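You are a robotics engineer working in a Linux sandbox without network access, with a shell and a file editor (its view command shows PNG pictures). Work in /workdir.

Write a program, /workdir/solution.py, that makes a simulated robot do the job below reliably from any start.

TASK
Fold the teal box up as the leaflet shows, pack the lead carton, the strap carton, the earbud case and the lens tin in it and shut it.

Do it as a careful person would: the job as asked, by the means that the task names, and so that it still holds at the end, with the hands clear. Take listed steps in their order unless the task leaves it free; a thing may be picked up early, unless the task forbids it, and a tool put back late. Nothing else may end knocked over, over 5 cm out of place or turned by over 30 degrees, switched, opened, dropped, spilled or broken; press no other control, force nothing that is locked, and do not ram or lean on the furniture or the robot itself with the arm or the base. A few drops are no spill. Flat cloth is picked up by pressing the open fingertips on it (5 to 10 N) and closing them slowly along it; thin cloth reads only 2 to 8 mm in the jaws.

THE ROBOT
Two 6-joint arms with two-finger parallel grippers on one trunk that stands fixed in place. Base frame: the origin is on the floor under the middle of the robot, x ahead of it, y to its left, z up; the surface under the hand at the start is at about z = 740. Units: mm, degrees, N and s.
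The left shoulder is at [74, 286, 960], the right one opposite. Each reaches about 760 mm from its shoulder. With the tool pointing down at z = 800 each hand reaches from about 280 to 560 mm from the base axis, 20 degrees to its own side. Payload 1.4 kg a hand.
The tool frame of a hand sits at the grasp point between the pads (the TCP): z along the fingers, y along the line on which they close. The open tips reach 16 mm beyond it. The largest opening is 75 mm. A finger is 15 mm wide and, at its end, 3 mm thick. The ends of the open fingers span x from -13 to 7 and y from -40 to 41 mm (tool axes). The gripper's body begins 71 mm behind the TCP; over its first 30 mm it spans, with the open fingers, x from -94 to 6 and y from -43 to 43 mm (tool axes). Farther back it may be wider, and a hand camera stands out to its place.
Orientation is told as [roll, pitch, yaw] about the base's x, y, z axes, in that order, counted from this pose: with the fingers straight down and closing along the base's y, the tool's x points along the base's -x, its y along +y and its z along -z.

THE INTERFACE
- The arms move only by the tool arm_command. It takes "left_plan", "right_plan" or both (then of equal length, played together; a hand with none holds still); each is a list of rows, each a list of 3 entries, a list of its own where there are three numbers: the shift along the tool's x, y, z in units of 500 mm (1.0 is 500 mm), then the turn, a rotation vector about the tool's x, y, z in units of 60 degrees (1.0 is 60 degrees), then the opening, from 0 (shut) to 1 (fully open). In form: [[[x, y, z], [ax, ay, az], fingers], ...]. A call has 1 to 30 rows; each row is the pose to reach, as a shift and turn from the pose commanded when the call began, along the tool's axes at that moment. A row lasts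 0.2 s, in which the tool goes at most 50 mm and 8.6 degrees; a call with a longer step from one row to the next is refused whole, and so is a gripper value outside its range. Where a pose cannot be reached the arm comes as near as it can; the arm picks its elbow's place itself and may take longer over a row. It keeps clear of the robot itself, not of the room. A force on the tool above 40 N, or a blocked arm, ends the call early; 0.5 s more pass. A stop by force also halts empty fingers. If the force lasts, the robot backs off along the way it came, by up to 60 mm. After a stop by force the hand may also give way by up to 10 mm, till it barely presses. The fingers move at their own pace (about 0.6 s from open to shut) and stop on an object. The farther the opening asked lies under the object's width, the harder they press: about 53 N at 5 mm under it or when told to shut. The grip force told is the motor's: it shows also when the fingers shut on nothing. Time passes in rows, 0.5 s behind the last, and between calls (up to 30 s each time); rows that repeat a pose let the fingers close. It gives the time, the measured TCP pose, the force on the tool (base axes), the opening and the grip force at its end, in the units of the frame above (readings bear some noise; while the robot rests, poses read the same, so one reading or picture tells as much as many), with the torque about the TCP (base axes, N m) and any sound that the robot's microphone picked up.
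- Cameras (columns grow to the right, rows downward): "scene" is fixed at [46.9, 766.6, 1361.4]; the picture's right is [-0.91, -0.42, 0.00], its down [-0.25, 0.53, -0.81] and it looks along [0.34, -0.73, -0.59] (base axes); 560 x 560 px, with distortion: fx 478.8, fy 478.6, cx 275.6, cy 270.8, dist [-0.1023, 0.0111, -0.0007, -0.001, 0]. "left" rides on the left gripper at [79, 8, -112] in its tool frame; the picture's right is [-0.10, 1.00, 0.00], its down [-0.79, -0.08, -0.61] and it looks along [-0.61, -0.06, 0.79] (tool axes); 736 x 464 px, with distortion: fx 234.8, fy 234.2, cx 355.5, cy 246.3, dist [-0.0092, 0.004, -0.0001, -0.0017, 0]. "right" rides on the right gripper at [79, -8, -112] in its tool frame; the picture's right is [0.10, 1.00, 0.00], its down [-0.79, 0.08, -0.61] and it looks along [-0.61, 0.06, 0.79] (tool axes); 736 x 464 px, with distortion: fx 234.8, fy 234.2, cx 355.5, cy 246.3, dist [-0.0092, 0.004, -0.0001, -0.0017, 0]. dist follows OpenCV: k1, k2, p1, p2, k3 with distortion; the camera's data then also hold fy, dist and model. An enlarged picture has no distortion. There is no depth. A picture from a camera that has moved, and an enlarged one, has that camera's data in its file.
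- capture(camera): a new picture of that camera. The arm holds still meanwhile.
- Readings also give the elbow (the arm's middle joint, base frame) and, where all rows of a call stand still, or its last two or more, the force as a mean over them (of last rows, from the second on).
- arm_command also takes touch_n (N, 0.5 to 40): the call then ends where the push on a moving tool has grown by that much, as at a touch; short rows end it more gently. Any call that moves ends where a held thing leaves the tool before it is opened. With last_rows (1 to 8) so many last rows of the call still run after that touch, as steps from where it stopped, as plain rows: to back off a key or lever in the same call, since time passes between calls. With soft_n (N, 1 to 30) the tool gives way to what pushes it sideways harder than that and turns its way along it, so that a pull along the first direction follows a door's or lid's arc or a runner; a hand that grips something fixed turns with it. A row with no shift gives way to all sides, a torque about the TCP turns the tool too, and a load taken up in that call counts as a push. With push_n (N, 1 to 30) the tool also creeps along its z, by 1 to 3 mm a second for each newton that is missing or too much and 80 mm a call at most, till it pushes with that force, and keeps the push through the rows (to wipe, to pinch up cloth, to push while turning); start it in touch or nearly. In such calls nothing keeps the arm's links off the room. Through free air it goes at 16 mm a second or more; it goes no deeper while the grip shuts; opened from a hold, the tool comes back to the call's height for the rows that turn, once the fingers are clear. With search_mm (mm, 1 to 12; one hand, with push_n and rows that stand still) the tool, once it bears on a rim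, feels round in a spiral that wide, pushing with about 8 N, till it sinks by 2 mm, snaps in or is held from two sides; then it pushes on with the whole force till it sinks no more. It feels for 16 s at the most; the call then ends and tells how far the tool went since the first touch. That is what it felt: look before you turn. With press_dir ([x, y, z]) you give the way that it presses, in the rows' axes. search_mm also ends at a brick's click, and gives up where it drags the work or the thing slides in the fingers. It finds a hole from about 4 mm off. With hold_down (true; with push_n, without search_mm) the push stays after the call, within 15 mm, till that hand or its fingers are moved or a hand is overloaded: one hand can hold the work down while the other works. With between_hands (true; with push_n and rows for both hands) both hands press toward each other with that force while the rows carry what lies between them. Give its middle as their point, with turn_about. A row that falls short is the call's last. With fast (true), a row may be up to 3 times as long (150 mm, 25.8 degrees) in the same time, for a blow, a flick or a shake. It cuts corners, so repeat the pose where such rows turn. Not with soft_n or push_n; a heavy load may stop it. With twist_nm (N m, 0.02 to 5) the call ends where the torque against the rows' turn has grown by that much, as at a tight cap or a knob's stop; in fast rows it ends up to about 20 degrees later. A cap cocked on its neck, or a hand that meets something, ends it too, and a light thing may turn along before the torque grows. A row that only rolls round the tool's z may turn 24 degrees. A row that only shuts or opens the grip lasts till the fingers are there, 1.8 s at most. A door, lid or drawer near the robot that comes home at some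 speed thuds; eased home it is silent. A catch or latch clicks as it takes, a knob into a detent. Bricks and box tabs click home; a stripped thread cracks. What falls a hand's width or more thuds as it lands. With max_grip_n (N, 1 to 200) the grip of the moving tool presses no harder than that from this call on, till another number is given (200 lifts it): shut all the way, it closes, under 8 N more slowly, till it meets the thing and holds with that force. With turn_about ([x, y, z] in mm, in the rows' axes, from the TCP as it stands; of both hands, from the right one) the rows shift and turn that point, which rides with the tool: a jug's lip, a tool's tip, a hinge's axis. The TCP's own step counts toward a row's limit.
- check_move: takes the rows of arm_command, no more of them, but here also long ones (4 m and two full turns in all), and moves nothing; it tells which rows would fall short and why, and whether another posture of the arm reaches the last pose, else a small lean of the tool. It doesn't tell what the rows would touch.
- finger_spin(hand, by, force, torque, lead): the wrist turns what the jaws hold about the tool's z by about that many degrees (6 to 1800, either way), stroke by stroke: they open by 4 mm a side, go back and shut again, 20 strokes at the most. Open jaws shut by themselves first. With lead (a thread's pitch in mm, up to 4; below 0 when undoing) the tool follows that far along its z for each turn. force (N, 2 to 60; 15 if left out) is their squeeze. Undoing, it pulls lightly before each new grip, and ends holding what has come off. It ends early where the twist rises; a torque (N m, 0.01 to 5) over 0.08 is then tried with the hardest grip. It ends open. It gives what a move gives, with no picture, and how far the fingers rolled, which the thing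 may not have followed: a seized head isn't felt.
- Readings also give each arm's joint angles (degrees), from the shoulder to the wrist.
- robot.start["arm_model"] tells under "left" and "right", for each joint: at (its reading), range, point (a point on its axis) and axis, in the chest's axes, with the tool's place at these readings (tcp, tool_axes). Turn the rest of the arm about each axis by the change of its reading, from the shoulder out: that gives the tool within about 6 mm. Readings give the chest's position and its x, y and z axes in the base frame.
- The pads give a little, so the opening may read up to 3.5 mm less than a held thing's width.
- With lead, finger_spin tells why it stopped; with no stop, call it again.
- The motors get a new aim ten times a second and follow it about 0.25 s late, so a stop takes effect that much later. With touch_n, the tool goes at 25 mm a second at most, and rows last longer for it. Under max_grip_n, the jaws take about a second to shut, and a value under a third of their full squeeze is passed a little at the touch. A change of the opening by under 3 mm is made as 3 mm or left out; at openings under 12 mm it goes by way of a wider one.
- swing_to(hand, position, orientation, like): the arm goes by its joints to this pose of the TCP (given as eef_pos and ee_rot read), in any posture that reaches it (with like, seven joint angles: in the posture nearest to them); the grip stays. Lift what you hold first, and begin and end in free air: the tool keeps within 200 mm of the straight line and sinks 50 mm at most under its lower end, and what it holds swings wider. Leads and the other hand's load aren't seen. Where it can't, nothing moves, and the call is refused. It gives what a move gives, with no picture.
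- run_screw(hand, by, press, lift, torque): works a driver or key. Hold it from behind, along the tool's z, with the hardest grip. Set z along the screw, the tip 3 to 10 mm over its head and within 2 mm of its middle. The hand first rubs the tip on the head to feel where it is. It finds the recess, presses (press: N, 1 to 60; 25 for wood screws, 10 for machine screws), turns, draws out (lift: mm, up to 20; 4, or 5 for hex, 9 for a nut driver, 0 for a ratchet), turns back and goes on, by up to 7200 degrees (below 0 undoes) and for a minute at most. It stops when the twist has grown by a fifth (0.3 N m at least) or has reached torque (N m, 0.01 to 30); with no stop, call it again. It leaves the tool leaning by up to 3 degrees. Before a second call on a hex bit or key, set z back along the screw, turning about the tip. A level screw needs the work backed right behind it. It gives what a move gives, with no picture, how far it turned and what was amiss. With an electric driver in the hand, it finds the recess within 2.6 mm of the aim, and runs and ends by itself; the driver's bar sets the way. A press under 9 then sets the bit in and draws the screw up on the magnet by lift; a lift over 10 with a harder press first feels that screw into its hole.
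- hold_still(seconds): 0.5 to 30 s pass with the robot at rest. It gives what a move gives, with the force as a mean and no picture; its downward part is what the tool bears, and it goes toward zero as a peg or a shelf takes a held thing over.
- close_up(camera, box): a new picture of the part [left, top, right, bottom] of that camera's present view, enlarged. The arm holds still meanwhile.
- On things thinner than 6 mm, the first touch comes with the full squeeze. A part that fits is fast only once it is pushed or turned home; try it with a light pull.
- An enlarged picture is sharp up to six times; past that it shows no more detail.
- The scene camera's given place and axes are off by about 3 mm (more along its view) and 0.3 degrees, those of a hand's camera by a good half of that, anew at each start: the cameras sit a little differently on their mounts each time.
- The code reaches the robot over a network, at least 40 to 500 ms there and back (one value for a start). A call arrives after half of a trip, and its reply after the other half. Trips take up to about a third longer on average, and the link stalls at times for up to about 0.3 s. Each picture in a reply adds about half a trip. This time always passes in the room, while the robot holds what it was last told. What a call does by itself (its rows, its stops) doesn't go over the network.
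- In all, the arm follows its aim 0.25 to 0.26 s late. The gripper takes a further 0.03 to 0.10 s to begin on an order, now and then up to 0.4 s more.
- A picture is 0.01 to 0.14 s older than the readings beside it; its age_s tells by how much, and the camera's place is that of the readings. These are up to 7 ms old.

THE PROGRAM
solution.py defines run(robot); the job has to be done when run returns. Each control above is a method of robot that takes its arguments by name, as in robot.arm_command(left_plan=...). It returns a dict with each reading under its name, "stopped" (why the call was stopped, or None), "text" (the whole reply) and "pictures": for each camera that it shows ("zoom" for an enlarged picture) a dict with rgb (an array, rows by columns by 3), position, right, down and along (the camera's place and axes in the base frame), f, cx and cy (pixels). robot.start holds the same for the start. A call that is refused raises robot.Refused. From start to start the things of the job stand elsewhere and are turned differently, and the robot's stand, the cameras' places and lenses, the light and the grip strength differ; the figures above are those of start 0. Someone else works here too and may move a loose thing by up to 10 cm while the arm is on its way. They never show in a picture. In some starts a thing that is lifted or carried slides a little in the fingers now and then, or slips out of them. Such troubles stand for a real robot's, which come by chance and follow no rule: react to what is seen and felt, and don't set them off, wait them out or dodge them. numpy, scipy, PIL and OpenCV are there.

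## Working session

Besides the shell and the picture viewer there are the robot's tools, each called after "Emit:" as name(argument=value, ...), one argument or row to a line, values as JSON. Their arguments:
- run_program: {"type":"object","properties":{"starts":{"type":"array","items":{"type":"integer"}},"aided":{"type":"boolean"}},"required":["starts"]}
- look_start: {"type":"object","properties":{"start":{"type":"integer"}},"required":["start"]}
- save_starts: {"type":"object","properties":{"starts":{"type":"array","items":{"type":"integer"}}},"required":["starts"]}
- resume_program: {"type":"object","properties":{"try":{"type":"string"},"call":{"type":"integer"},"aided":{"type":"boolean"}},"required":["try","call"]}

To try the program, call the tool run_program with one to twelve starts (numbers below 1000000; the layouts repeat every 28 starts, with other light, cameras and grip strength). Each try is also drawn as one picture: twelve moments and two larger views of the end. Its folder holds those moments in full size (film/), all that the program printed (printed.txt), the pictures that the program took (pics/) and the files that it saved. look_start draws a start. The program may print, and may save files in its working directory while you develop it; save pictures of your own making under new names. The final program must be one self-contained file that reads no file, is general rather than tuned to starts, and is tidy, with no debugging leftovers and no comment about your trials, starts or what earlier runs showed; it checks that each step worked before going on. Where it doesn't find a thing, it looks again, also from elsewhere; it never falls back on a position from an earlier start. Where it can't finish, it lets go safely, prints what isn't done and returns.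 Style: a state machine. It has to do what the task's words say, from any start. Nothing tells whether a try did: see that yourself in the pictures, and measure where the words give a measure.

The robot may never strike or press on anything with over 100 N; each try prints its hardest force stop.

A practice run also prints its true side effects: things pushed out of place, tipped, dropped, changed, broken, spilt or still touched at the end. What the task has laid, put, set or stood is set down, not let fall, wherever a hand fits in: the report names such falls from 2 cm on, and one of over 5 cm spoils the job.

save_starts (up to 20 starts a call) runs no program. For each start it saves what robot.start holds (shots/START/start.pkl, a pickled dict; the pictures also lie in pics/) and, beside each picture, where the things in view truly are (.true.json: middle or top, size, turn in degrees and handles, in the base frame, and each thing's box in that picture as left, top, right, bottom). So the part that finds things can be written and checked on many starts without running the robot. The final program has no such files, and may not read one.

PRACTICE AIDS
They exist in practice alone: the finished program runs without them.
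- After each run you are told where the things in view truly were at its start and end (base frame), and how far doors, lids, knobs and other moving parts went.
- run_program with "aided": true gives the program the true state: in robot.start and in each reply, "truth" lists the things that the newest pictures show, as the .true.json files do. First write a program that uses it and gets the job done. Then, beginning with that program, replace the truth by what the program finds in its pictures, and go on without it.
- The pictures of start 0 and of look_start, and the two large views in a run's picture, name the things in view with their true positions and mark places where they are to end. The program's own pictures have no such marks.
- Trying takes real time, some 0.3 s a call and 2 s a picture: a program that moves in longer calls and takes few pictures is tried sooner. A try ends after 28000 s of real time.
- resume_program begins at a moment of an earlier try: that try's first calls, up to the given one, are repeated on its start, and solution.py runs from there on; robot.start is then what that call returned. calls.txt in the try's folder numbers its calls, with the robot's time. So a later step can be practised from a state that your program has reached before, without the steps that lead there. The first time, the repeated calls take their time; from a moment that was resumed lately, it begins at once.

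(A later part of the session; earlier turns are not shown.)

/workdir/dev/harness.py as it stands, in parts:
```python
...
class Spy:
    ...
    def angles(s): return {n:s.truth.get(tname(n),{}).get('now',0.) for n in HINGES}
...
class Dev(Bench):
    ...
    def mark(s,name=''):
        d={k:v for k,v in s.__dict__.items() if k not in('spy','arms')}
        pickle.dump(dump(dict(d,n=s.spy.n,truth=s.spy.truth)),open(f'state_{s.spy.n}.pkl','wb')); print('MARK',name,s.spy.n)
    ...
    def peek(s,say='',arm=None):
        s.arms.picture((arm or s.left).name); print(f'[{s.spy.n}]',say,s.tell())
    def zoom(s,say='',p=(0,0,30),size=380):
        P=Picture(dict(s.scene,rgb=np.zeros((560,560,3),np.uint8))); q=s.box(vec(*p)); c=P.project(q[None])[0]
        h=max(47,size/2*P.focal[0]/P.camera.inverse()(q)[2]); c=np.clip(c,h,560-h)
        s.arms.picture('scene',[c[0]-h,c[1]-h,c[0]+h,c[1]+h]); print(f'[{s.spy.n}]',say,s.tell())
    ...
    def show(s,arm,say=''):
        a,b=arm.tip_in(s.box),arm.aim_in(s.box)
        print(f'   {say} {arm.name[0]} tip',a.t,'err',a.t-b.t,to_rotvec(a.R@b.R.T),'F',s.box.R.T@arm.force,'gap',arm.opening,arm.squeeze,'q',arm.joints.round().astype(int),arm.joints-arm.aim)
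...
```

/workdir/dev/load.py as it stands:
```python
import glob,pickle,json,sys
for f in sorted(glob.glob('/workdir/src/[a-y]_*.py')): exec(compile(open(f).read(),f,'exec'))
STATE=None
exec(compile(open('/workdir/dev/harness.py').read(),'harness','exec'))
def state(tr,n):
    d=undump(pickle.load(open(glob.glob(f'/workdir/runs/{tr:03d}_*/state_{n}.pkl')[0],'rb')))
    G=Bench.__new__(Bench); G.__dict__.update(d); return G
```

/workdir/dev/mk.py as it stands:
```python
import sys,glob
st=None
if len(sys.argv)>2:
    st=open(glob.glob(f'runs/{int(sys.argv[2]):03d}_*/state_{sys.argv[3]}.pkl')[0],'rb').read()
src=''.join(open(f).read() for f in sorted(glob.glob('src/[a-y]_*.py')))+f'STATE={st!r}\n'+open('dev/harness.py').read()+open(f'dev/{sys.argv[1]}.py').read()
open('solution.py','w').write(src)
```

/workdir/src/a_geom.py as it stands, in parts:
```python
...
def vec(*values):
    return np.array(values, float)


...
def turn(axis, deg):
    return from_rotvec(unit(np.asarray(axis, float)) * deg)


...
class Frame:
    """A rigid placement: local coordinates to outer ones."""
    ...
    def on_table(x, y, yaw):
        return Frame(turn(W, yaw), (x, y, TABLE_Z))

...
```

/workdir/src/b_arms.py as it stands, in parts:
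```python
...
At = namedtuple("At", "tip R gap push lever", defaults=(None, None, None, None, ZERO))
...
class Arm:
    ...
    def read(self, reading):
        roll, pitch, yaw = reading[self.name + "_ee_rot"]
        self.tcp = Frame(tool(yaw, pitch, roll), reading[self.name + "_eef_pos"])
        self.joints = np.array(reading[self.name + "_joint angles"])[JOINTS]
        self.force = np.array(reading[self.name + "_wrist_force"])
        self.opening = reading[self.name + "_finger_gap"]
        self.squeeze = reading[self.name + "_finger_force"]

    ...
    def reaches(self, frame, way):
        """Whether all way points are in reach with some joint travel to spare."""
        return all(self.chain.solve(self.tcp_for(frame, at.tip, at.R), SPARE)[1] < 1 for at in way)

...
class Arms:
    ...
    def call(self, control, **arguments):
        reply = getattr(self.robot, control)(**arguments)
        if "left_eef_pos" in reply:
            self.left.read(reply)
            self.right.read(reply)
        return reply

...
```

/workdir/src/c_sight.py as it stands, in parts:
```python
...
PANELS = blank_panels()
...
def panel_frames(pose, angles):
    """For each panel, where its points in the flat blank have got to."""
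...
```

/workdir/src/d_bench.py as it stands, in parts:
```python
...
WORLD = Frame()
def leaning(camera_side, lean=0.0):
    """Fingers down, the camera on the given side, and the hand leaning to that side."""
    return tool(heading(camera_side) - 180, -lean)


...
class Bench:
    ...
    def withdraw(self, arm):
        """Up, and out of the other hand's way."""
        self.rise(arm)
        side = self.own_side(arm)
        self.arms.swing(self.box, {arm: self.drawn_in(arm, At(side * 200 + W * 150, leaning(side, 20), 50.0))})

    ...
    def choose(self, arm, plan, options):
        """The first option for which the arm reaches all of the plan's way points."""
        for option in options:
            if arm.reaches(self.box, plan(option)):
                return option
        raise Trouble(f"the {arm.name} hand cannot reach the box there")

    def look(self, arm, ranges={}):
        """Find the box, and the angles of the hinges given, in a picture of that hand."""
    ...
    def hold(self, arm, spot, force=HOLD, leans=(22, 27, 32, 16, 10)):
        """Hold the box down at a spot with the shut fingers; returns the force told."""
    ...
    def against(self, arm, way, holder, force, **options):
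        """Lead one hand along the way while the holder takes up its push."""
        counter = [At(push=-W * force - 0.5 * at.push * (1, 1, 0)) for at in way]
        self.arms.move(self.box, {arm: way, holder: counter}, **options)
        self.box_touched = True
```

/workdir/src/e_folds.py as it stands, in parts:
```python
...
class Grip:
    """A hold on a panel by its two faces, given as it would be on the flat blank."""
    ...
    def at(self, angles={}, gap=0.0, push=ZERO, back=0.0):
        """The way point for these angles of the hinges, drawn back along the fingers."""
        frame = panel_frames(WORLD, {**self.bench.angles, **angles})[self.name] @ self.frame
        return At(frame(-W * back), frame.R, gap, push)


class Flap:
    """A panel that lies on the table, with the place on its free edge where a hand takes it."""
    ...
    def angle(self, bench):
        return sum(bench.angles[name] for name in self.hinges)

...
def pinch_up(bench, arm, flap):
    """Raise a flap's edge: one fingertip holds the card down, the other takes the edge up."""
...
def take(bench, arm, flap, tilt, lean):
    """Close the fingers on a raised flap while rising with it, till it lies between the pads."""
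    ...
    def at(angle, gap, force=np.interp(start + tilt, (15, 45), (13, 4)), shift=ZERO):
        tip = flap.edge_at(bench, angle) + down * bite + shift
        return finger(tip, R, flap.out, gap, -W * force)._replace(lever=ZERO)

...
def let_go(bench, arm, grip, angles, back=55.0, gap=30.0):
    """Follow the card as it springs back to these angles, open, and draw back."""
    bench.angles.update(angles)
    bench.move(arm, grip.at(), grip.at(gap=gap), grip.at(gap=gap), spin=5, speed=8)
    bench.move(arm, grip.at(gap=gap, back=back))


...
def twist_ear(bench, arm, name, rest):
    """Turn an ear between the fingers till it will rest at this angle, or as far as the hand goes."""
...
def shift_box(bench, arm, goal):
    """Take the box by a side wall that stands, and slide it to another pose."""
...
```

View /workdir/tmp/a.png

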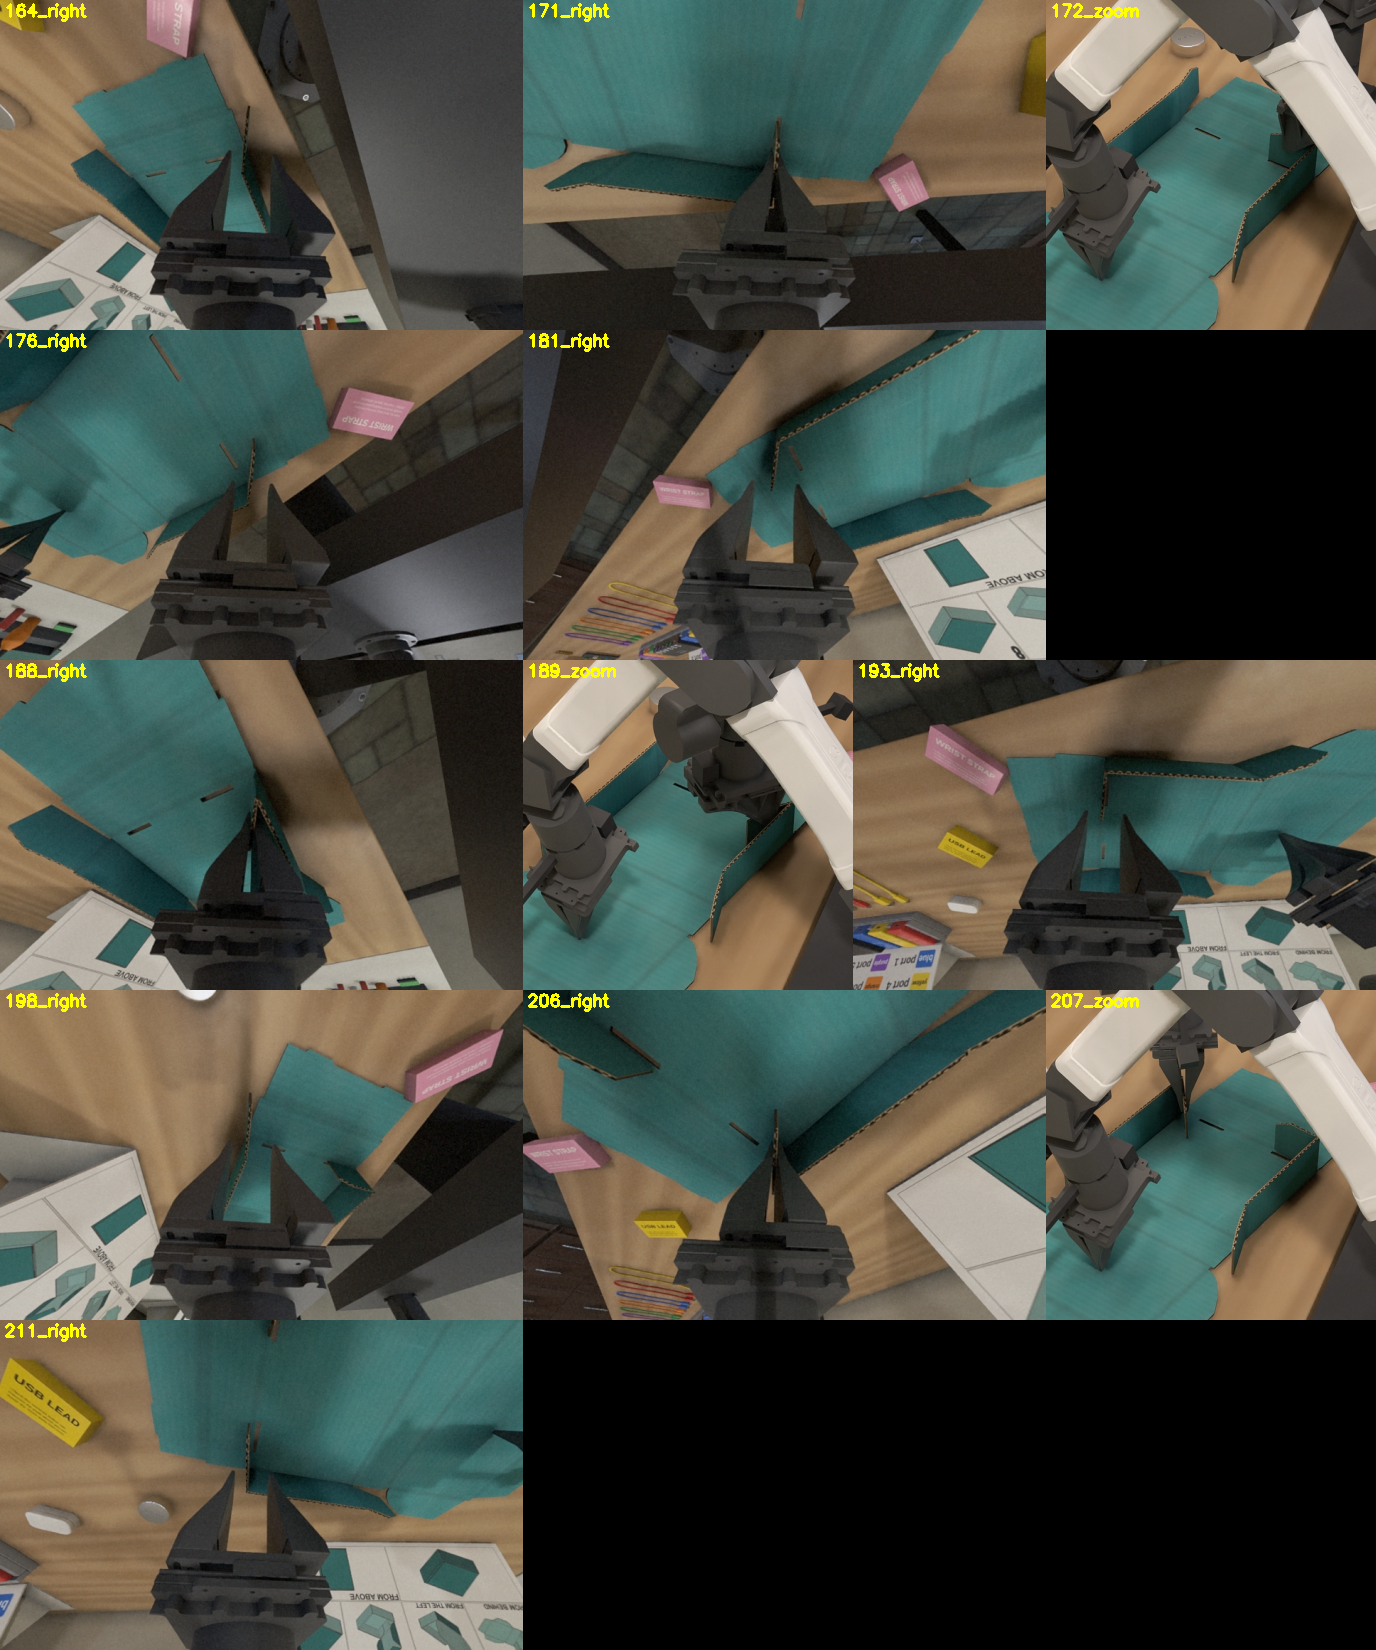

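```bash
cd /workdir; sed -i "/DEV.peek('twisted'/d" src/e_folds.py; cat > dev/e25.py <<'E'
def ear(G,arm,name,rest=88):
    for _ in range(3):
        if G.angles[name]>rest-12: break
        twist_ear(G,arm,name,rest)
def run(robot):
    G=Dev(robot)
    G.hold(G.right,-V*160,12); G.mark(); ear(G,G.left,'left back ear'); G.mark(); ear(G,G.left,'right back ear'); G.withdraw(G.right); G.withdraw(G.left); G.zoom(); G.mark()
E
python3 dev/mk.py e25 60 175
```

```text
(no output)
```

Emit:
resume_program(
  try="060_start26",
  call=175,
  aided=true,
)

```text
start 26: the program ran to its end; ended at 415 s after 39 calls; force stops 0; side effects: none; picture: runs/061_start26/film.png
truly, at the start (base frame, mm): teal box middle [451.0, 101.0, 741.0], turned 1.0 degrees; lead carton middle [348.0, -240.0, 750.0], turned 31.0 degrees; teal box inside top [451.0, 102.0, 743.0], turned 1.0 degrees; strap carton middle [307.0, -84.0, 748.0], turned 18.0 degrees; earbud case middle [502.0, -375.0, 750.0], turned 60.0 degrees; lens tin middle [497.0, -198.0, 749.0], turned 52.0 degrees; teal box left front ear middle [331.0, -5.0, 741.0], turned to -0.0 degrees (shut 90.0, open 0.0); teal box left side middle [328.0, 98.0, 741.0], turned to 0.0 degrees (shut 90.0, open 0.0); teal box front wall middle [454.0, -3.0, 741.0], turned to -0.0 degrees (shut 90.0, open 0.0); teal box left back ear middle [326.0, 200.0, 741.0], turned to 0.0 degrees (shut 90.0, open 0.0); teal box wall top middle [455.0, -32.0, 741.0], turned to -0.0 degrees (shut 90.0, open 0.0); teal box inner wall middle [455.0, -62.0, 741.0], turned to -0.0 degrees (shut 90.0, open 0.0); teal box back wall middle [449.0, 204.0, 741.0], turned to -0.0 degrees (shut 90.0, open 0.0); yellow lead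 middle [337.0, -535.0, 742.0]; small yellow plug middle [457.0, -511.0, 744.0], turned -90.0 degrees; teal box left lid wing middle [334.0, 302.0, 741.0], turned to 0.0 degrees (shut 90.0, open 0.0)
truly, at the end (base frame, mm): teal box middle [371.0, 51.0, 742.0], turned -16.0 degrees; lead carton middle [348.0, -240.0, 750.0], turned 31.0 degrees; teal box inside top [372.0, 53.0, 743.0], turned -16.0 degrees; strap carton middle [234.0, -148.0, 748.0], turned 37.0 degrees; earbud case middle [502.0, -375.0, 750.0], turned 60.0 degrees; lens tin middle [497.0, -198.0, 749.0], turned 52.0 degrees; teal box lid middle [425.0, 245.0, 741.0], turned to 0.0 degrees (shut 90.0, open 0.0); teal box inner wall middle [328.0, -105.0, 742.0], turned to 0.4 degrees (shut 90.0, open 0.0); teal box wall top middle [335.0, -77.0, 742.0], turned to 0.0 degrees (shut 90.0, open 0.0); teal box lid flap middle [450.0, 335.0, 742.0], turned to 0.1 degrees (shut 90.0, open 0.0); teal box front wall middle [344.0, -48.0, 742.0], turned to -0.6 degrees (shut 90.0, open 0.0); teal box right front ear middle [416.0, -41.0, 770.0], turned to 82.2 degrees (shut 90.0, open 0.0); teal box back wall middle [399.0, 151.0, 741.0], turned to 0.2 degrees (shut 90.0, open 0.0); teal box left front ear middle [285.0, -2.0, 770.0], turned to 88.0 degrees (shut 90.0, open 0.0); teal box right lid wing middle [534.0, 218.0, 742.0], turned to 0.1 degrees (shut 90.0, open 0.0); teal box left lid wing middle [318.0, 279.0, 742.0], turned to 0.2 degrees (shut 90.0, open 0.0)
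truly, parts that move: teal box left front ear turns from 90 (shut) to 0 (open) degrees: -0 at the start, -22.8 to 149.4 on the way, 88 at the end; teal box left side turns from 90 (shut) to 0 (open) degrees: 0 at the start, 0 to 88.9 on the way, 86.1 at the end; teal box front wall turns from 90 (shut) to 0 (open) degrees: -0 at the start, -4.6 to 0.4 on the way, -0.6 at the end; teal box left back ear turns from 90 (shut) to 0 (open) degrees: 0 at the start, -22.7 to 150 on the way, 88 at the end; teal box wall top turns from 90 (shut) to 0 (open) degrees: -0 at the start, -0.2 to 1.1 on the way, 0 at the end; teal box inner wall turns from 90 (shut) to 0 (open) degrees: -0 at the start, -0 to 2.2 on the way, 0.4 at the end; teal box back wall turns from 90 (shut) to 0 (open) degrees: -0 at the start, -0.3 to 1.3 on the way, 0.2 at the end; teal box left lid wing turns from 90 (shut) to 0 (open) degrees: 0 at the start, 0 to 0.2 on the way, 0.2 at the end
[178] r 189 0.54  | true LFE=88 RFE=82 RBE=-14 [372  51 742] -16.0 
MARK  182
     left back ear -8 150.0 [ 0. -1.  0.]
[195] l 270 0.74 LBE=88 | true LS=86 LFE=88 LBE=88 RFE=82 RBE=-14 [372  51 742] -16.0 
MARK  195
     right back ear -20.0 150.0 [0. 1. 0.]
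[209] l 183 0.87 RBE=92 | true LFE=88 LBE=88 RS=88 RFE=82 RBE=84 [371  51 742] -16.0 
[214]  LFE=88 RFE=82 [371  51 742] -16.0 
MARK  214
```

```bash
cd /workdir; cat > dev/t13.py <<'E'
exec(open('/workdir/dev/load.py').read())
G=state(61,214); R=G.right; L=G.left; R.error=Frame(); L.error=Frame()
def ways(lean,cam=-U):
    flap=Flap(('top','inner'),vec(0,-187.5),cam)
    Rr=lambda roll: turn(flap.axis,roll)@leaning(cam,lean)
    g=Grip(G,'inner',vec(0,-172),-V,cam,lean)
    w={'pinch':[At(vec(0,-158,h),Rr(r)) for h,r in((60,-3),(0,-6),(20,34))],
       'take':[At(vec(0,-160,h),Rr(-15)) for h in(0,70)],
       'lift':[g.at({'front':a,'top':(e-a)/2,'inner':(e-a)/2}) for a,e in((0,75),(35,110),(90,110))],
       'strad':[At(vec(0,v,h),Rr(r)) for v,h,r in((-150,130,-20),(-145,85,-20),(-60,57,-20),(-57,28,0),(-73,15,0),(-73,100,0))]}
    return w
for cx in (370,400,430):
  for yaw in (-15,0,15):
    row=[]
    for cy in (20,50,80,110,140):
        G.box=Frame.on_table(cx,cy,yaw)
        s=''
        for k in ('pinch','take','lift','strad'):
            ok=[l for l in (0,10,20) if R.reaches(G.box,ways(l)[k])]
            s+=str(ok[0]//10) if ok else '-'
        row.append(s)
    print(cx,yaw,row)
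E
python3 dev/t13.py
```

```text
370 -15 ['0010', '0020', '10-0', '20-0', '-0-1']
370 0 ['0010', '0020', '1020', '20-1', '-0-1']
370 15 ['0010', '0010', '1021', '20-1', '20-2']
400 -15 ['0020', '10-0', '10-0', '-0-1', '-0-2']
400 0 ['0010', '1020', '20-1', '20-1', '-0-2']
400 15 ['0010', '1021', '2021', '20-2', '-1-2']
430 -15 ['1020', '10-0', '20-1', '-0-2', '-0--']
430 0 ['1020', '10-1', '20-1', '-0-2', '-0--']
430 15 ['1021', '2121', '21-2', '-1-2', '-1--']
```

```bash
cd /workdir; cat > dev/e26.py <<'E'
def lift_front(G,arm,holder,grip,force,top):
    def at(a,e,push,down=5):
        ang={'front':a,'top':(e-a)/2,'inner':(e-a)/2}
        w=grip.at(ang,push=V*push-W*down)
        return w._replace(lever=panel_frames(WORLD,ang)['front'](PANELS['top'].hinge)-w.tip)
    e0=G.angles['top']*2
    G.against(arm,[at(a,np.interp(a,(0,35),(e0,top)),np.interp(a,(0,35),(0,10))) for a in (9,18,27,35)],holder,force,speed=4,spin=3); G.peek('35',arm); G.show(arm)
    G.against(arm,[at(a,top,np.interp(a,(35,90),(10,14))) for a in (45,55,65)],holder,force,speed=3,spin=3); G.peek('65',arm); G.show(arm)
    G.against(arm,[at(a,top,np.interp(a,(35,90),(10,14))) for a in (75,82,90)],holder,force,speed=3,spin=3); G.peek('90',arm); G.show(arm); G.show(holder)
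    G.arms.call('hold_still',seconds=5); G.peek('held',arm); G.show(arm); G.zoom()
    G.against(arm,[at(a,top-(90-a)*.8,np.interp(a,(53,90),(0,10)),2) for a in (80,70,60,53)],holder,force,speed=5,spin=4); G.peek('back',arm); G.show(arm)
    b=(top-37*.8-53)/2
    let_go(G,arm,grip,{'front':53,'top':b,'inner':b}); G.look(arm,{'front':(20,90),'inner':(-20,60)})
def run(robot):
    G=Dev(robot); R=G.right
    shift_box(G,G.left,Frame.on_table(370,20,-8)); G.peek('shifted'); G.withdraw(G.left); G.mark()
    flap=Flap(('top','inner'),vec(0,-187.5),G.near)
    for _ in range(3):
        if flap.angle(G)>=11 or pinch_up(G,R,flap)>=11: break
    G.mark()
    force=G.hold(G.left,V*60,20,leans=(30,35,25)); G.mark()
    def way(o):
        top,tilt,lean=o
        g=Grip(G,'inner',flap.edge-flap.out*15,flap.out,flap.camera_side,lean)
        return [At(flap.edge-flap.out*25+W*h,turn(flap.axis,-tilt)@leaning(flap.camera_side,lean)) for h in (0,70)]+[g.at({'front':90,'top':(top-90)/2,'inner':(top-90)/2})]
    o=G.choose(R,way,product((110,105,100,95),(15,),(0,8,16))); print(o)
    grip=take(G,R,flap,*o[1:]); G.peek('taken',R); G.mark('taken')
    lift_front(G,R,G.left,grip,force,o[0]); G.zoom(); G.mark()
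E
python3 dev/mk.py e26 61 214
```

```text
(no output)
```

Emit:
resume_program(
  try="061_start26",
  call=214,
  aided=true,
)

```text
start 26: the program crashed; ended at 426 s after 7 calls; force stops 0; side effects: order box left side is still touched; picture: runs/062_start26/film.png
truly, at the start (base frame, mm): teal box middle [451.0, 101.0, 741.0], turned 1.0 degrees; lead carton middle [348.0, -240.0, 750.0], turned 31.0 degrees; teal box inside top [451.0, 102.0, 743.0], turned 1.0 degrees; strap carton middle [307.0, -84.0, 748.0], turned 18.0 degrees; earbud case middle [502.0, -375.0, 750.0], turned 60.0 degrees; lens tin middle [497.0, -198.0, 749.0], turned 52.0 degrees; teal box left front ear middle [331.0, -5.0, 741.0], turned to -0.0 degrees (shut 90.0, open 0.0); teal box left side middle [328.0, 98.0, 741.0], turned to 0.0 degrees (shut 90.0, open 0.0); teal box front wall middle [454.0, -3.0, 741.0], turned to -0.0 degrees (shut 90.0, open 0.0); teal box left back ear middle [326.0, 200.0, 741.0], turned to 0.0 degrees (shut 90.0, open 0.0); teal box wall top middle [455.0, -32.0, 741.0], turned to -0.0 degrees (shut 90.0, open 0.0); teal box inner wall middle [455.0, -62.0, 741.0], turned to -0.0 degrees (shut 90.0, open 0.0); teal box back wall middle [449.0, 204.0, 741.0], turned to -0.0 degrees (shut 90.0, open 0.0); yellow lead middle [337.0, -535.0, 742.0]; small yellow plug middle [457.0, -511.0, 744.0], turned -90.0 degrees; teal box left lid wing middle [334.0, 302.0, 741.0], turned to 0.0 degrees (shut 90.0, open 0.0)
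truly, at the end (base frame, mm): teal box middle [377.0, 20.0, 742.0], turned -8.0 degrees; lead carton middle [348.0, -240.0, 750.0], turned 31.0 degrees; teal box inside top [377.0, 21.0, 744.0], turned -8.0 degrees; strap carton middle [234.0, -175.0, 748.0], turned 7.0 degrees; earbud case middle [502.0, -375.0, 750.0], turned 60.0 degrees; lens tin middle [497.0, -198.0, 749.0], turned 52.0 degrees; teal box left side middle [281.0, 34.0, 769.0], turned to 88.6 degrees (shut 90.0, open 0.0); teal box left back ear middle [321.0, 103.0, 770.0], turned to 88.0 degrees (shut 90.0, open 0.0); teal box left front ear middle [299.0, -44.0, 769.0], turned to 88.0 degrees (shut 90.0, open 0.0); teal box back wall middle [392.0, 122.0, 743.0], turned to -0.8 degrees (shut 90.0, open 0.0); teal box front wall middle [362.0, -82.0, 741.0], turned to 0.5 degrees (shut 90.0, open 0.0); teal box inner wall middle [353.0, -141.0, 742.0], turned to 0.4 degrees (shut 90.0, open 0.0); teal box right back ear middle [456.0, 85.0, 770.0], turned to 83.8 degrees (shut 90.0, open 0.0); teal box wall top middle [358.0, -112.0, 742.0], turned to 0.0 degrees (shut 90.0, open 0.0); teal box left lid wing middle [296.0, 238.0, 742.0], turned to 0.2 degrees (shut 90.0, open 0.0); teal box right front ear middle [434.0, -67.0, 769.0], turned to 82.2 degrees (shut 90.0, open 0.0)
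truly, parts that move: teal box left front ear turns from 90 (shut) to 0 (open) degrees: -0 at the start, -0 to 88.1 on the way, 88 at the end; teal box left side turns from 90 (shut) to 0 (open) degrees: 0 at the start, 0 to 88.8 on the way, 88.6 at the end; teal box front wall turns from 90 (shut) to 0 (open) degrees: -0 at the start, -4.6 to 0.5 on the way, 0.5 at the end; teal box left back ear turns from 90 (shut) to 0 (open) degrees: 0 at the start, -22.5 to 150 on the way, 88 at the end; teal box wall top turns from 90 (shut) to 0 (open) degrees: -0 at the start, -0.2 to 1.1 on the way, 0 at the end; teal box inner wall turns from 90 (shut) to 0 (open) degrees: -0 at the start, -0 to 2.2 on the way, 0.4 at the end; teal box back wall turns from 90 (shut) to 0 (open) degrees: -0 at the start, -0.8 to 1.3 on the way, -0.8 at the end; teal box left lid wing turns from 90 (shut) to 0 (open) degrees: 0 at the start, 0 to 0.2 on the way, 0.2 at the end
Traceback (most recent call last):
  File "solution.py", line 1073, in run
    shift_box(G,G.left,Frame.on_table(370,20,-8)); G.peek('shifted'); G.withdraw(G.left); G.mark()
    ~~~~~~~~~^^^^^^^^^^^^^^^^^^^^^^^^^^^^^^^^^^^^
  File "solution.py", line 966, in shift_box
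    bench.carry(arm, grip.at(), goal)
    ~~~~~~~~~~~^^^^^^^^^^^^^^^^^^^^^^
  File "solution.py", line 744, in carry
    self.move(arm, *[At(step.t, step.R, push=ZERO) for step in steps], speed=12, spin=4)
    ~~~~~~~~~^^^^^^^^^^^^^^^^^^^^^^^^^^^^^^^^^^^^^^^^^^^^^^^^^^^^^^^^^^^^^^^^^^^^^^^^^^^
  File "solution.py", line 643, in move
    self.arms.move(self.box, {arm: way}, **options)
    ~~~~~~~~~~~~~~^^^^^^^^^^^^^^^^^^^^^^^^^^^^^^^^^
  File "solution.py", line 266, in move
    self.play({arm: arm.along(frame, own, counts) for arm, own in stations.items()}, **options)
    ~~~~~~~~~^^^^^^^^^^^^^^^^^^^^^^^^^^^^^^^^^^^^^^^^^^^^^^^^^^^^^^^^^^^^^^^^^^^^^^^^^^^^^^^^^^
  File "solution.py", line 306, in play
    raise Trouble(f"a move ended early: {reply['stopped'] or why[0]}")
<run_path>.Trouble: a move ended early: left hand out of reach, approached as far as the arm can: row 6 (row 6: the arm would meet the other arm; short by 7.0 mm and 1.0 degrees)
```

```bash
cd /workdir; sed -i "s/    shift_box(G,G.left,Frame.on_table(370,20,-8)); G.peek('shifted'); G.withdraw(G.left); G.mark()/    G.park(R); shift_box(G,G.left,Frame.on_table(370,20,-8)); G.peek('shifted'); G.park(G.left); G.mark()/" dev/e26.py; python3 dev/mk.py e26 61 214
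```

```text
(no output)
```

Emit:
resume_program(
  try="061_start26",
  call=214,
  aided=true,
)

```text
start 26: the program crashed; ended at 541 s after 66 calls; force stops 0; side effects: order box is still touched; order box inner is still touched; picture: runs/063_start26/film.png
truly, at the start (base frame, mm): teal box middle [451.0, 101.0, 741.0], turned 1.0 degrees; lead carton middle [348.0, -240.0, 750.0], turned 31.0 degrees; teal box inside top [451.0, 102.0, 743.0], turned 1.0 degrees; strap carton middle [307.0, -84.0, 748.0], turned 18.0 degrees; earbud case middle [502.0, -375.0, 750.0], turned 60.0 degrees; lens tin middle [497.0, -198.0, 749.0], turned 52.0 degrees; teal box left front ear middle [331.0, -5.0, 741.0], turned to -0.0 degrees (shut 90.0, open 0.0); teal box left side middle [328.0, 98.0, 741.0], turned to 0.0 degrees (shut 90.0, open 0.0); teal box front wall middle [454.0, -3.0, 741.0], turned to -0.0 degrees (shut 90.0, open 0.0); teal box left back ear middle [326.0, 200.0, 741.0], turned to 0.0 degrees (shut 90.0, open 0.0); teal box wall top middle [455.0, -32.0, 741.0], turned to -0.0 degrees (shut 90.0, open 0.0); teal box inner wall middle [455.0, -62.0, 741.0], turned to -0.0 degrees (shut 90.0, open 0.0); teal box back wall middle [449.0, 204.0, 741.0], turned to -0.0 degrees (shut 90.0, open 0.0); yellow lead middle [337.0, -535.0, 742.0]; small yellow plug middle [457.0, -511.0, 744.0], turned -90.0 degrees; teal box left lid wing middle [334.0, 302.0, 741.0], turned to 0.0 degrees (shut 90.0, open 0.0)
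truly, at the end (base frame, mm): teal box middle [377.0, 4.0, 741.0], turned -8.0 degrees; lead carton middle [348.0, -240.0, 750.0], turned 31.0 degrees; teal box inside top [377.0, 6.0, 743.0], turned -8.0 degrees; strap carton middle [234.0, -187.0, 748.0], turned -9.0 degrees; earbud case middle [502.0, -375.0, 750.0], turned 60.0 degrees; lens tin middle [497.0, -198.0, 749.0], turned 52.0 degrees; teal box inner wall middle [358.0, -138.0, 770.0], turned to 58.8 degrees (shut 90.0, open 0.0); teal box back wall middle [391.0, 106.0, 741.0], turned to 0.2 degrees (shut 90.0, open 0.0); teal box wall top middle [360.0, -128.0, 744.0], turned to 14.1 degrees (shut 90.0, open 0.0); teal box left back ear middle [319.0, 87.0, 769.0], turned to 87.8 degrees (shut 90.0, open 0.0); teal box front wall middle [363.0, -99.0, 742.0], turned to 1.2 degrees (shut 90.0, open 0.0); teal box right back ear middle [457.0, 70.0, 771.0], turned to 83.5 degrees (shut 90.0, open 0.0); teal box left front ear middle [300.0, -61.0, 769.0], turned to 87.8 degrees (shut 90.0, open 0.0); teal box right front ear middle [437.0, -82.0, 771.0], turned to 82.3 degrees (shut 90.0, open 0.0); teal box left side middle [280.0, 17.0, 768.0], turned to 88.0 degrees (shut 90.0, open 0.0); teal box right side middle [476.0, -9.0, 768.0], turned to 82.9 degrees (shut 90.0, open 0.0)
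truly, parts that move: teal box left front ear turns from 90 (shut) to 0 (open) degrees: -0 at the start, -0 to 88 on the way, 87.8 at the end; teal box left side turns from 90 (shut) to 0 (open) degrees: 0 at the start, 0 to 88 on the way, 88 at the end; teal box front wall turns from 90 (shut) to 0 (open) degrees: -0 at the start, -0.9 to 1.2 on the way, 1.2 at the end; teal box left back ear turns from 90 (shut) to 0 (open) degrees: 0 at the start, 0 to 88 on the way, 87.8 at the end; teal box wall top turns from 90 (shut) to 0 (open) degrees: -0 at the start, -0 to 14.1 on the way, 14.1 at the end; teal box inner wall turns from 90 (shut) to 0 (open) degrees: -0 at the start, -1.1 to 58.8 on the way, 58.8 at the end; teal box back wall turns from 90 (shut) to 0 (open) degrees: -0 at the start, -0.4 to 0.2 on the way, 0.2 at the end; teal box left lid wing turns from 90 (shut) to 0 (open) degrees: 0 at the start, 0 to 0.2 on the way, 0.2 at the end
[227] shifted LS=88 LFE=88 LBE=88 RS=88 RFE=82 RBE=84 [377   4 742] -8.0 
MARK  229
     squeeze 36 0 14.2 10.1 [-0.9 -0.6 24.1]
     rolled -7.6 0.0 [-6.8 -4.5 21.8]
[246] r 147 0.66 inner=-10 | true top=3 LS=88 LFE=88 LBE=88 RS=81 RFE=82 RBE=84 [378   4 742] -7.0 
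     squeeze 36 0 6.2 11.1 [-1.3 -0.9 23.5]
     rolled -7.8 5.9 [-2.9 -3.3 22. ]
[264] r 152 0.71 inner=3 | true top=2 inner=14 LS=88 LFE=88 LBE=88 RS=83 RFE=82 RBE=84 [377   4 742] -8.0 
MARK  264
MARK  271
(110, 15, 8)
     taken 10.6 2.0 56.5 [ 0.9 -1.5  0.6]
[280] taken top=14 inner=59 LS=88 LFE=88 LBE=88 RS=83 RFE=82 RBE=84 [377   4 741] -8.0 
MARK taken 280
Traceback (most recent call last):
  File "solution.py", line 1085, in run
    lift_front(G,R,G.left,grip,force,o[0]); G.zoom(); G.mark()
    ~~~~~~~~~~^^^^^^^^^^^^^^^^^^^^^^^^^^^^
  File "solution.py", line 1064, in lift_front
    G.against(arm,[at(a,np.interp(a,(0,35),(e0,top)),np.interp(a,(0,35),(0,10))) for a in (9,18,27,35)],holder,force,speed=4,spin=3); G.peek('35',arm); G.show(arm)
                   ~~^^^^^^^^^^^^^^^^^^^^^^^^^^^^^^^^^^^^^^^^^^^^^^^^^^^^^^^^^^^
  File "solution.py", line 1062, in at
    return w._replace(lever=panel_frames(WORLD,ang)['front'](PANELS['top'].hinge)-w.tip)
                            ~~~~~~~~~~~~^^^^^^^^^^^
  File "solution.py", line 459, in panel_frames
    frames[name] = frames[panel.parent] @ Frame.about(panel.hinge, turn(panel.axis, angles[name]))
                                                                                    ~~~~~~^^^^^^
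KeyError: 'back'
```

```bash
cd /workdir; python3 - <<'E'
s=open('dev/e26.py').read()
s=s.replace("ang={'front':a,'top':(e-a)/2,'inner':(e-a)/2}","ang={**G.angles,'front':a,'top':(e-a)*.2,'inner':(e-a)*.8}")
s=s.replace("e0=G.angles['top']*2","e0=G.angles['top']+G.angles['inner']")
s=s.replace("b=(top-37*.8-53)/2","b=(top-37*.8-53)").replace("'top':b,'inner':b","'top':b*.2,'inner':b*.8")
s=s[:s.index('def run')]+'''def run(robot):
    G=Dev(robot); R=G.right
    grip=Grip(G,'inner',vec(0,-187.5+10.6),-V,G.near,8)
    lift_front(G,R,G.left,grip,20,110); G.zoom(); G.mark()
'''
open('dev/e27.py','w').write(s)
E
python3 dev/mk.py e27 63 280
```

```text
(no output)
```

Emit:
resume_program(
  try="063_start26",
  call=280,
  aided=true,
)

```text
start 26: the program crashed; ended at 551 s after 5 calls; force stops 0; side effects: order box is still touched; order box inner is still touched; picture: runs/064_start26/film.png
truly, at the start (base frame, mm): teal box middle [451.0, 101.0, 741.0], turned 1.0 degrees; lead carton middle [348.0, -240.0, 750.0], turned 31.0 degrees; teal box inside top [451.0, 102.0, 743.0], turned 1.0 degrees; strap carton middle [307.0, -84.0, 748.0], turned 18.0 degrees; earbud case middle [502.0, -375.0, 750.0], turned 60.0 degrees; lens tin middle [497.0, -198.0, 749.0], turned 52.0 degrees; teal box left front ear middle [331.0, -5.0, 741.0], turned to -0.0 degrees (shut 90.0, open 0.0); teal box left side middle [328.0, 98.0, 741.0], turned to 0.0 degrees (shut 90.0, open 0.0); teal box front wall middle [454.0, -3.0, 741.0], turned to -0.0 degrees (shut 90.0, open 0.0); teal box left back ear middle [326.0, 200.0, 741.0], turned to 0.0 degrees (shut 90.0, open 0.0); teal box wall top middle [455.0, -32.0, 741.0], turned to -0.0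 degrees (shut 90.0, open 0.0); teal box inner wall middle [455.0, -62.0, 741.0], turned to -0.0 degrees (shut 90.0, open 0.0); teal box back wall middle [449.0, 204.0, 741.0], turned to -0.0 degrees (shut 90.0, open 0.0); yellow lead middle [337.0, -535.0, 742.0]; small yellow plug middle [457.0, -511.0, 744.0], turned -90.0 degrees; teal box left lid wing middle [334.0, 302.0, 741.0], turned to 0.0 degrees (shut 90.0, open 0.0)
truly, at the end (base frame, mm): teal box middle [377.0, 4.0, 741.0], turned -8.0 degrees; lead carton middle [348.0, -240.0, 750.0], turned 31.0 degrees; teal box inside top [377.0, 6.0, 743.0], turned -8.0 degrees; strap carton middle [234.0, -187.0, 748.0], turned -9.0 degrees; earbud case middle [502.0, -375.0, 750.0], turned 60.0 degrees; lens tin middle [497.0, -198.0, 749.0], turned 52.0 degrees; teal box inner wall middle [369.0, -61.0, 826.0], turned to 14.1 degrees (shut 90.0, open 0.0); teal box back wall middle [391.0, 106.0, 741.0], turned to 0.2 degrees (shut 90.0, open 0.0); teal box wall top middle [367.0, -70.0, 798.0], turned to 5.2 degrees (shut 90.0, open 0.0); teal box left back ear middle [319.0, 87.0, 769.0], turned to 87.8 degrees (shut 90.0, open 0.0); teal box right back ear middle [458.0, 70.0, 772.0], turned to 83.5 degrees (shut 90.0, open 0.0); teal box front wall middle [367.0, -71.0, 768.0], turned to 91.2 degrees (shut 90.0, open 0.0); teal box left front ear middle [300.0, -50.0, 769.0], turned to 108.7 degrees (shut 90.0, open 0.0); teal box right front ear middle [439.0, -75.0, 772.0], turned to 96.5 degrees (shut 90.0, open 0.0); teal box left side middle [280.0, 17.0, 768.0], turned to 87.5 degrees (shut 90.0, open 0.0); teal box right side middle [477.0, -9.0, 768.0], turned to 82.1 degrees (shut 90.0, open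 0.0)
truly, parts that move: teal box left front ear turns from 90 (shut) to 0 (open) degrees: -0 at the start, -0 to 108.7 on the way, 108.7 at the end; teal box left side turns from 90 (shut) to 0 (open) degrees: 0 at the start, 0 to 88 on the way, 87.5 at the end; teal box front wall turns from 90 (shut) to 0 (open) degrees: -0 at the start, -0.9 to 91.2 on the way, 91.2 at the end; teal box left back ear turns from 90 (shut) to 0 (open) degrees: 0 at the start, 0 to 88 on the way, 87.8 at the end; teal box wall top turns from 90 (shut) to 0 (open) degrees: -0 at the start, -0 to 14.5 on the way, 5.2 at the end; teal box inner wall turns from 90 (shut) to 0 (open) degrees: -0 at the start, -1.1 to 58.8 on the way, 14.1 at the end; teal box back wall turns from 90 (shut) to 0 (open) degrees: -0 at the start, -0.4 to 0.2 on the way, 0.2 at the end; teal box left lid wing turns from 90 (shut) to 0 (open) degrees: 0 at the start, 0 to 0.2 on the way, 0.2 at the end
[282] 35 front=39 top=14 inner=57 LS=88 LFE=88 LBE=88 RS=83 RFE=82 RBE=84 [377   4 741] -8.0 
    r tip [  -5.6 -101.7   74. ] err [-5.6  8.8 -1. ] [ 2.4  1.5 -0.6] F [ -2.8 -12.1   4.2] gap 2.0 57.0 q [ 38  39  86  61 106  46] [ 0.2 -0.2  0.  -0.4 -2.8  0.3]
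[284] 65 front=91 top=3 inner=14 LS=88 LFE=94 LBE=88 RS=82 RFE=92 RBE=84 [377   4 741] -8.0 
    r tip [ -5.5 -56.6  95.2] err [-5.5 30.5  1.3] [ 6.8  1.1 -0.4] F [ -4.5 -12.5   4.7] gap 2.2 57.5 q [ 41  41  76  66 103  49] [ 0.9 -0.5 -1.1 -2.6 -5.5  0.7]
Traceback (most recent call last):
  File "solution.py", line 1074, in run
    lift_front(G,R,G.left,grip,20,110); G.zoom(); G.mark()
    ~~~~~~~~~~^^^^^^^^^^^^^^^^^^^^^^^^
  File "solution.py", line 1066, in lift_front
    G.against(arm,[at(a,top,np.interp(a,(35,90),(10,14))) for a in (75,82,90)],holder,force,speed=3,spin=3); G.peek('90',arm); G.show(arm); G.show(holder)
    ~~~~~~~~~^^^^^^^^^^^^^^^^^^^^^^^^^^^^^^^^^^^^^^^^^^^^^^^^^^^^^^^^^^^^^^^^^^^^^^^^^^^^^^^^^^^^^^^^^^^^^^
  File "solution.py", line 751, in against
    self.arms.move(self.box, {arm: way, holder: counter}, **options)
    ~~~~~~~~~~~~~~^^^^^^^^^^^^^^^^^^^^^^^^^^^^^^^^^^^^^^^^^^^^^^^^^^
  File "solution.py", line 266, in move
    self.play({arm: arm.along(frame, own, counts) for arm, own in stations.items()}, **options)
    ~~~~~~~~~^^^^^^^^^^^^^^^^^^^^^^^^^^^^^^^^^^^^^^^^^^^^^^^^^^^^^^^^^^^^^^^^^^^^^^^^^^^^^^^^^^
  File "solution.py", line 306, in play
    raise Trouble(f"a move ended early: {reply['stopped'] or why[0]}")
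<run_path>.Trouble: a move ended early: right hand out of reach, approached as far as the arm can: row 6 (row 6: the arm would meet the other arm; short by 5.0 mm and 0.0 degrees)
```

```bash
cd /workdir; cat > dev/e27.py <<'E'
def roll(a,b): return {'front':a,'top':b*.2,'inner':b*.8}
def lift_front(G,arm,holder,grip,force,top):
    def at(a,e,push,down=4):
        ang={**G.angles,**roll(a,e-a)}
        w=grip.at(ang,push=V*push-W*down)
        return w._replace(lever=panel_frames(WORLD,ang)['front'](PANELS['top'].hinge)-w.tip)
    e0=G.angles['top']+G.angles['inner']
    G.against(arm,[at(a,np.interp(a,(0,45),(e0,top)),np.interp(a,(0,35),(0,6))) for a in (9,18,27,36,45)],holder,force,speed=4,spin=3); G.peek('45',arm); G.show(arm)
    G.against(arm,[at(a,top,6) for a in (55,65,75)],holder,force,speed=4,spin=3); G.peek('75',arm); G.show(arm)
    G.against(arm,[at(a,top,6) for a in (82,90)],holder,force,speed=4,spin=3); G.peek('90',arm); G.show(arm); G.show(holder)
    G.arms.call('hold_still',seconds=5); G.peek('held',arm); G.show(arm)
    G.against(arm,[at(a,top-(90-a)*.6,np.interp(a,(53,90),(0,4)),2) for a in (80,70,60,53)],holder,force,speed=5,spin=4); G.peek('back',arm); G.show(arm)
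    let_go(G,arm,grip,roll(53,top-37*.6-53)); G.look(arm,{'front':(20,90),'inner':(-20,60)})
def run(robot):
    G=Dev(robot); R=G.right
    grip=Grip(G,'inner',vec(0,-187.5+10.6),-V,G.near,8)
    lift_front(G,R,G.left,grip,20,110); G.zoom(); G.mark()
E
python3 dev/mk.py e27 63 280
```

```text
(no output)
```

Emit:
resume_program(
  try="063_start26",
  call=280,
  aided=true,
)

```text
start 26: the program ran to its end; ended at 564 s after 14 calls; force stops 0; side effects: order box is still touched; picture: runs/065_start26/film.png
truly, at the start (base frame, mm): teal box middle [451.0, 101.0, 741.0], turned 1.0 degrees; lead carton middle [348.0, -240.0, 750.0], turned 31.0 degrees; teal box inside top [451.0, 102.0, 743.0], turned 1.0 degrees; strap carton middle [307.0, -84.0, 748.0], turned 18.0 degrees; earbud case middle [502.0, -375.0, 750.0], turned 60.0 degrees; lens tin middle [497.0, -198.0, 749.0], turned 52.0 degrees; teal box left front ear middle [331.0, -5.0, 741.0], turned to -0.0 degrees (shut 90.0, open 0.0); teal box left side middle [328.0, 98.0, 741.0], turned to 0.0 degrees (shut 90.0, open 0.0); teal box front wall middle [454.0, -3.0, 741.0], turned to -0.0 degrees (shut 90.0, open 0.0); teal box left back ear middle [326.0, 200.0, 741.0], turned to 0.0 degrees (shut 90.0, open 0.0); teal box wall top middle [455.0, -32.0, 741.0], turned to -0.0 degrees (shut 90.0, open 0.0); teal box inner wall middle [455.0, -62.0, 741.0], turned to -0.0 degrees (shut 90.0, open 0.0); teal box back wall middle [449.0, 204.0, 741.0], turned to -0.0 degrees (shut 90.0, open 0.0); yellow lead middle [337.0, -535.0, 742.0]; small yellow plug middle [457.0, -511.0, 744.0], turned -90.0 degrees; teal box left lid wing middle [334.0, 302.0, 741.0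], turned to 0.0 degrees (shut 90.0, open 0.0)
truly, at the end (base frame, mm): teal box middle [377.0, 4.0, 741.0], turned -7.0 degrees; lead carton middle [348.0, -240.0, 750.0], turned 31.0 degrees; teal box inside top [378.0, 6.0, 743.0], turned -7.0 degrees; strap carton middle [234.0, -187.0, 748.0], turned -9.0 degrees; earbud case middle [502.0, -375.0, 750.0], turned 60.0 degrees; lens tin middle [497.0, -198.0, 749.0], turned 52.0 degrees; teal box back wall middle [391.0, 106.0, 742.0], turned to 0.2 degrees (shut 90.0, open 0.0); teal box left back ear middle [319.0, 86.0, 769.0], turned to 87.8 degrees (shut 90.0, open 0.0); teal box right back ear middle [458.0, 70.0, 772.0], turned to 83.5 degrees (shut 90.0, open 0.0); teal box inner wall middle [362.0, -112.0, 813.0], turned to 32.2 degrees (shut 90.0, open 0.0); teal box left side middle [281.0, 17.0, 768.0], turned to 87.9 degrees (shut 90.0, open 0.0); teal box wall top middle [363.0, -108.0, 785.0], turned to 5.0 degrees (shut 90.0, open 0.0); teal box right side middle [477.0, -9.0, 768.0], turned to 82.2 degrees (shut 90.0, open 0.0); teal box lid middle [404.0, 203.0, 742.0], turned to -0.2 degrees (shut 90.0, open 0.0); teal box front wall middle [365.0, -89.0, 762.0], turned to 49.3 degrees (shut 90.0, open 0.0); teal box left front ear middle [300.0, -61.0, 769.0], turned to 88.3 degrees (shut 90.0, open 0.0)
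truly, parts that move: teal box left front ear turns from 90 (shut) to 0 (open) degrees: -0 at the start, -0 to 90.1 on the way, 88.3 at the end; teal box left side turns from 90 (shut) to 0 (open) degrees: 0 at the start, 0 to 88 on the way, 87.9 at the end; teal box front wall turns from 90 (shut) to 0 (open) degrees: -0 at the start, -0 to 90.5 on the way, 49.3 at the end; teal box left back ear turns from 90 (shut) to 0 (open) degrees: 0 at the start, 0 to 87.8 on the way, 87.8 at the end; teal box wall top turns from 90 (shut) to 0 (open) degrees: -0 at the start, -0 to 14.1 on the way, 5 at the end; teal box inner wall turns from 90 (shut) to 0 (open) degrees: -0 at the start, -0 to 58.8 on the way, 32.2 at the end; teal box back wall turns from 90 (shut) to 0 (open) degrees: -0 at the start, -0 to 0.9 on the way, 0.2 at the end; teal box left lid wing turns from 90 (shut) to 0 (open) degrees: 0 at the start, 0 to 0 on the way, 0 at the end
[282] 45 front=48 top=12 inner=50 LS=88 LFE=88 LBE=88 RS=83 RFE=82 RBE=84 [377   4 741] -8.0 
    r tip [ -5.8 -97.9  80.1] err [-5.8  5.9 -2.5] [ 1.8  1.5 -0.6] F [-3.2 -8.4  2.1] gap 2.0 57.1 q [ 39  40  84  64 106  47] [ 0.1  0.   0.2 -0.4 -2.4  0.3]
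[284] 75 front=86 top=3 inner=20 LS=88 LFE=89 LBE=88 RS=82 RFE=89 RBE=84 [377   4 741] -8.0 
    r tip [ -6.3 -63.2  94.8] err [-6.3 14.3 -2.4] [ 3.6  1.5 -0.7] F [-1.6 -7.3  3.1] gap 2.0 56.7 q [ 42  43  74  70 105  50] [ 0.3 -0.2  0.  -1.4 -3.6  0.5]
[286] 90 front=90 top=2 inner=16 LS=88 LFE=90 LBE=88 RS=82 RFE=90 RBE=84 [377   4 742] -8.0 1
    r tip [ -6.2 -55.9  96.5] err [-6.2  6.5 -2.6] [ 2.3  2.  -0.8] F [ -6.9 -10.9  -0.5] gap 2.0 56.9 q [ 42  46  69  73 105  50] [-0.2 -0.2  0.5 -0.7 -3.1  0.2]
    l tip [-2.9 61.1  1.2] err [-3.9  2.2 -4.5] [-0.3  1.1  0.8] F [ 0.4  3.2 22.6] gap 0.0 42.9 q [ 28  38 110  22  60 -65] [-0.4  0.4  0.7 -0.4 -0.6  0.6]
[288] held front=90 top=2 inner=16 LS=88 LFE=90 LBE=88 RS=82 RFE=90 RBE=84 [377   4 743] -7.0 1
    r tip [ -6.2 -55.7  96.6] err [-6.1  6.6 -2.5] [ 2.2  2.  -0.9] F [-4.3 -9.8  0.6] gap 2.0 57.2 q [ 42  46  69  74 105  50] [-0.2 -0.   0.3 -0.6 -3.1  0.2]
[290] back front=49 top=5 inner=34 LS=88 LFE=88 LBE=88 RS=82 RFE=82 RBE=84 [377   4 741] -7.0 
    r tip [  -2.4 -115.4   86.6] err [-2.4 -1.9 -3.4] [-0.6  0.9 -0.3] F [2.4 1.6 1.1] gap 2.0 56.9 q [ 30  24 106  42  92  38] [-0.1  0.7 -0.2  0.7 -0.   0.2]
[293] r 119 0.55 front=46 inner=28 | true front=49 top=5 inner=32 LS=88 LFE=88 LBE=88 RS=82 RBE=84 [377   4 741] -7.0 
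[294]  front=49 top=5 inner=32 LS=88 LFE=88 LBE=88 RS=82 RBE=84 [377   4 741] -7.0 
MARK  294
```

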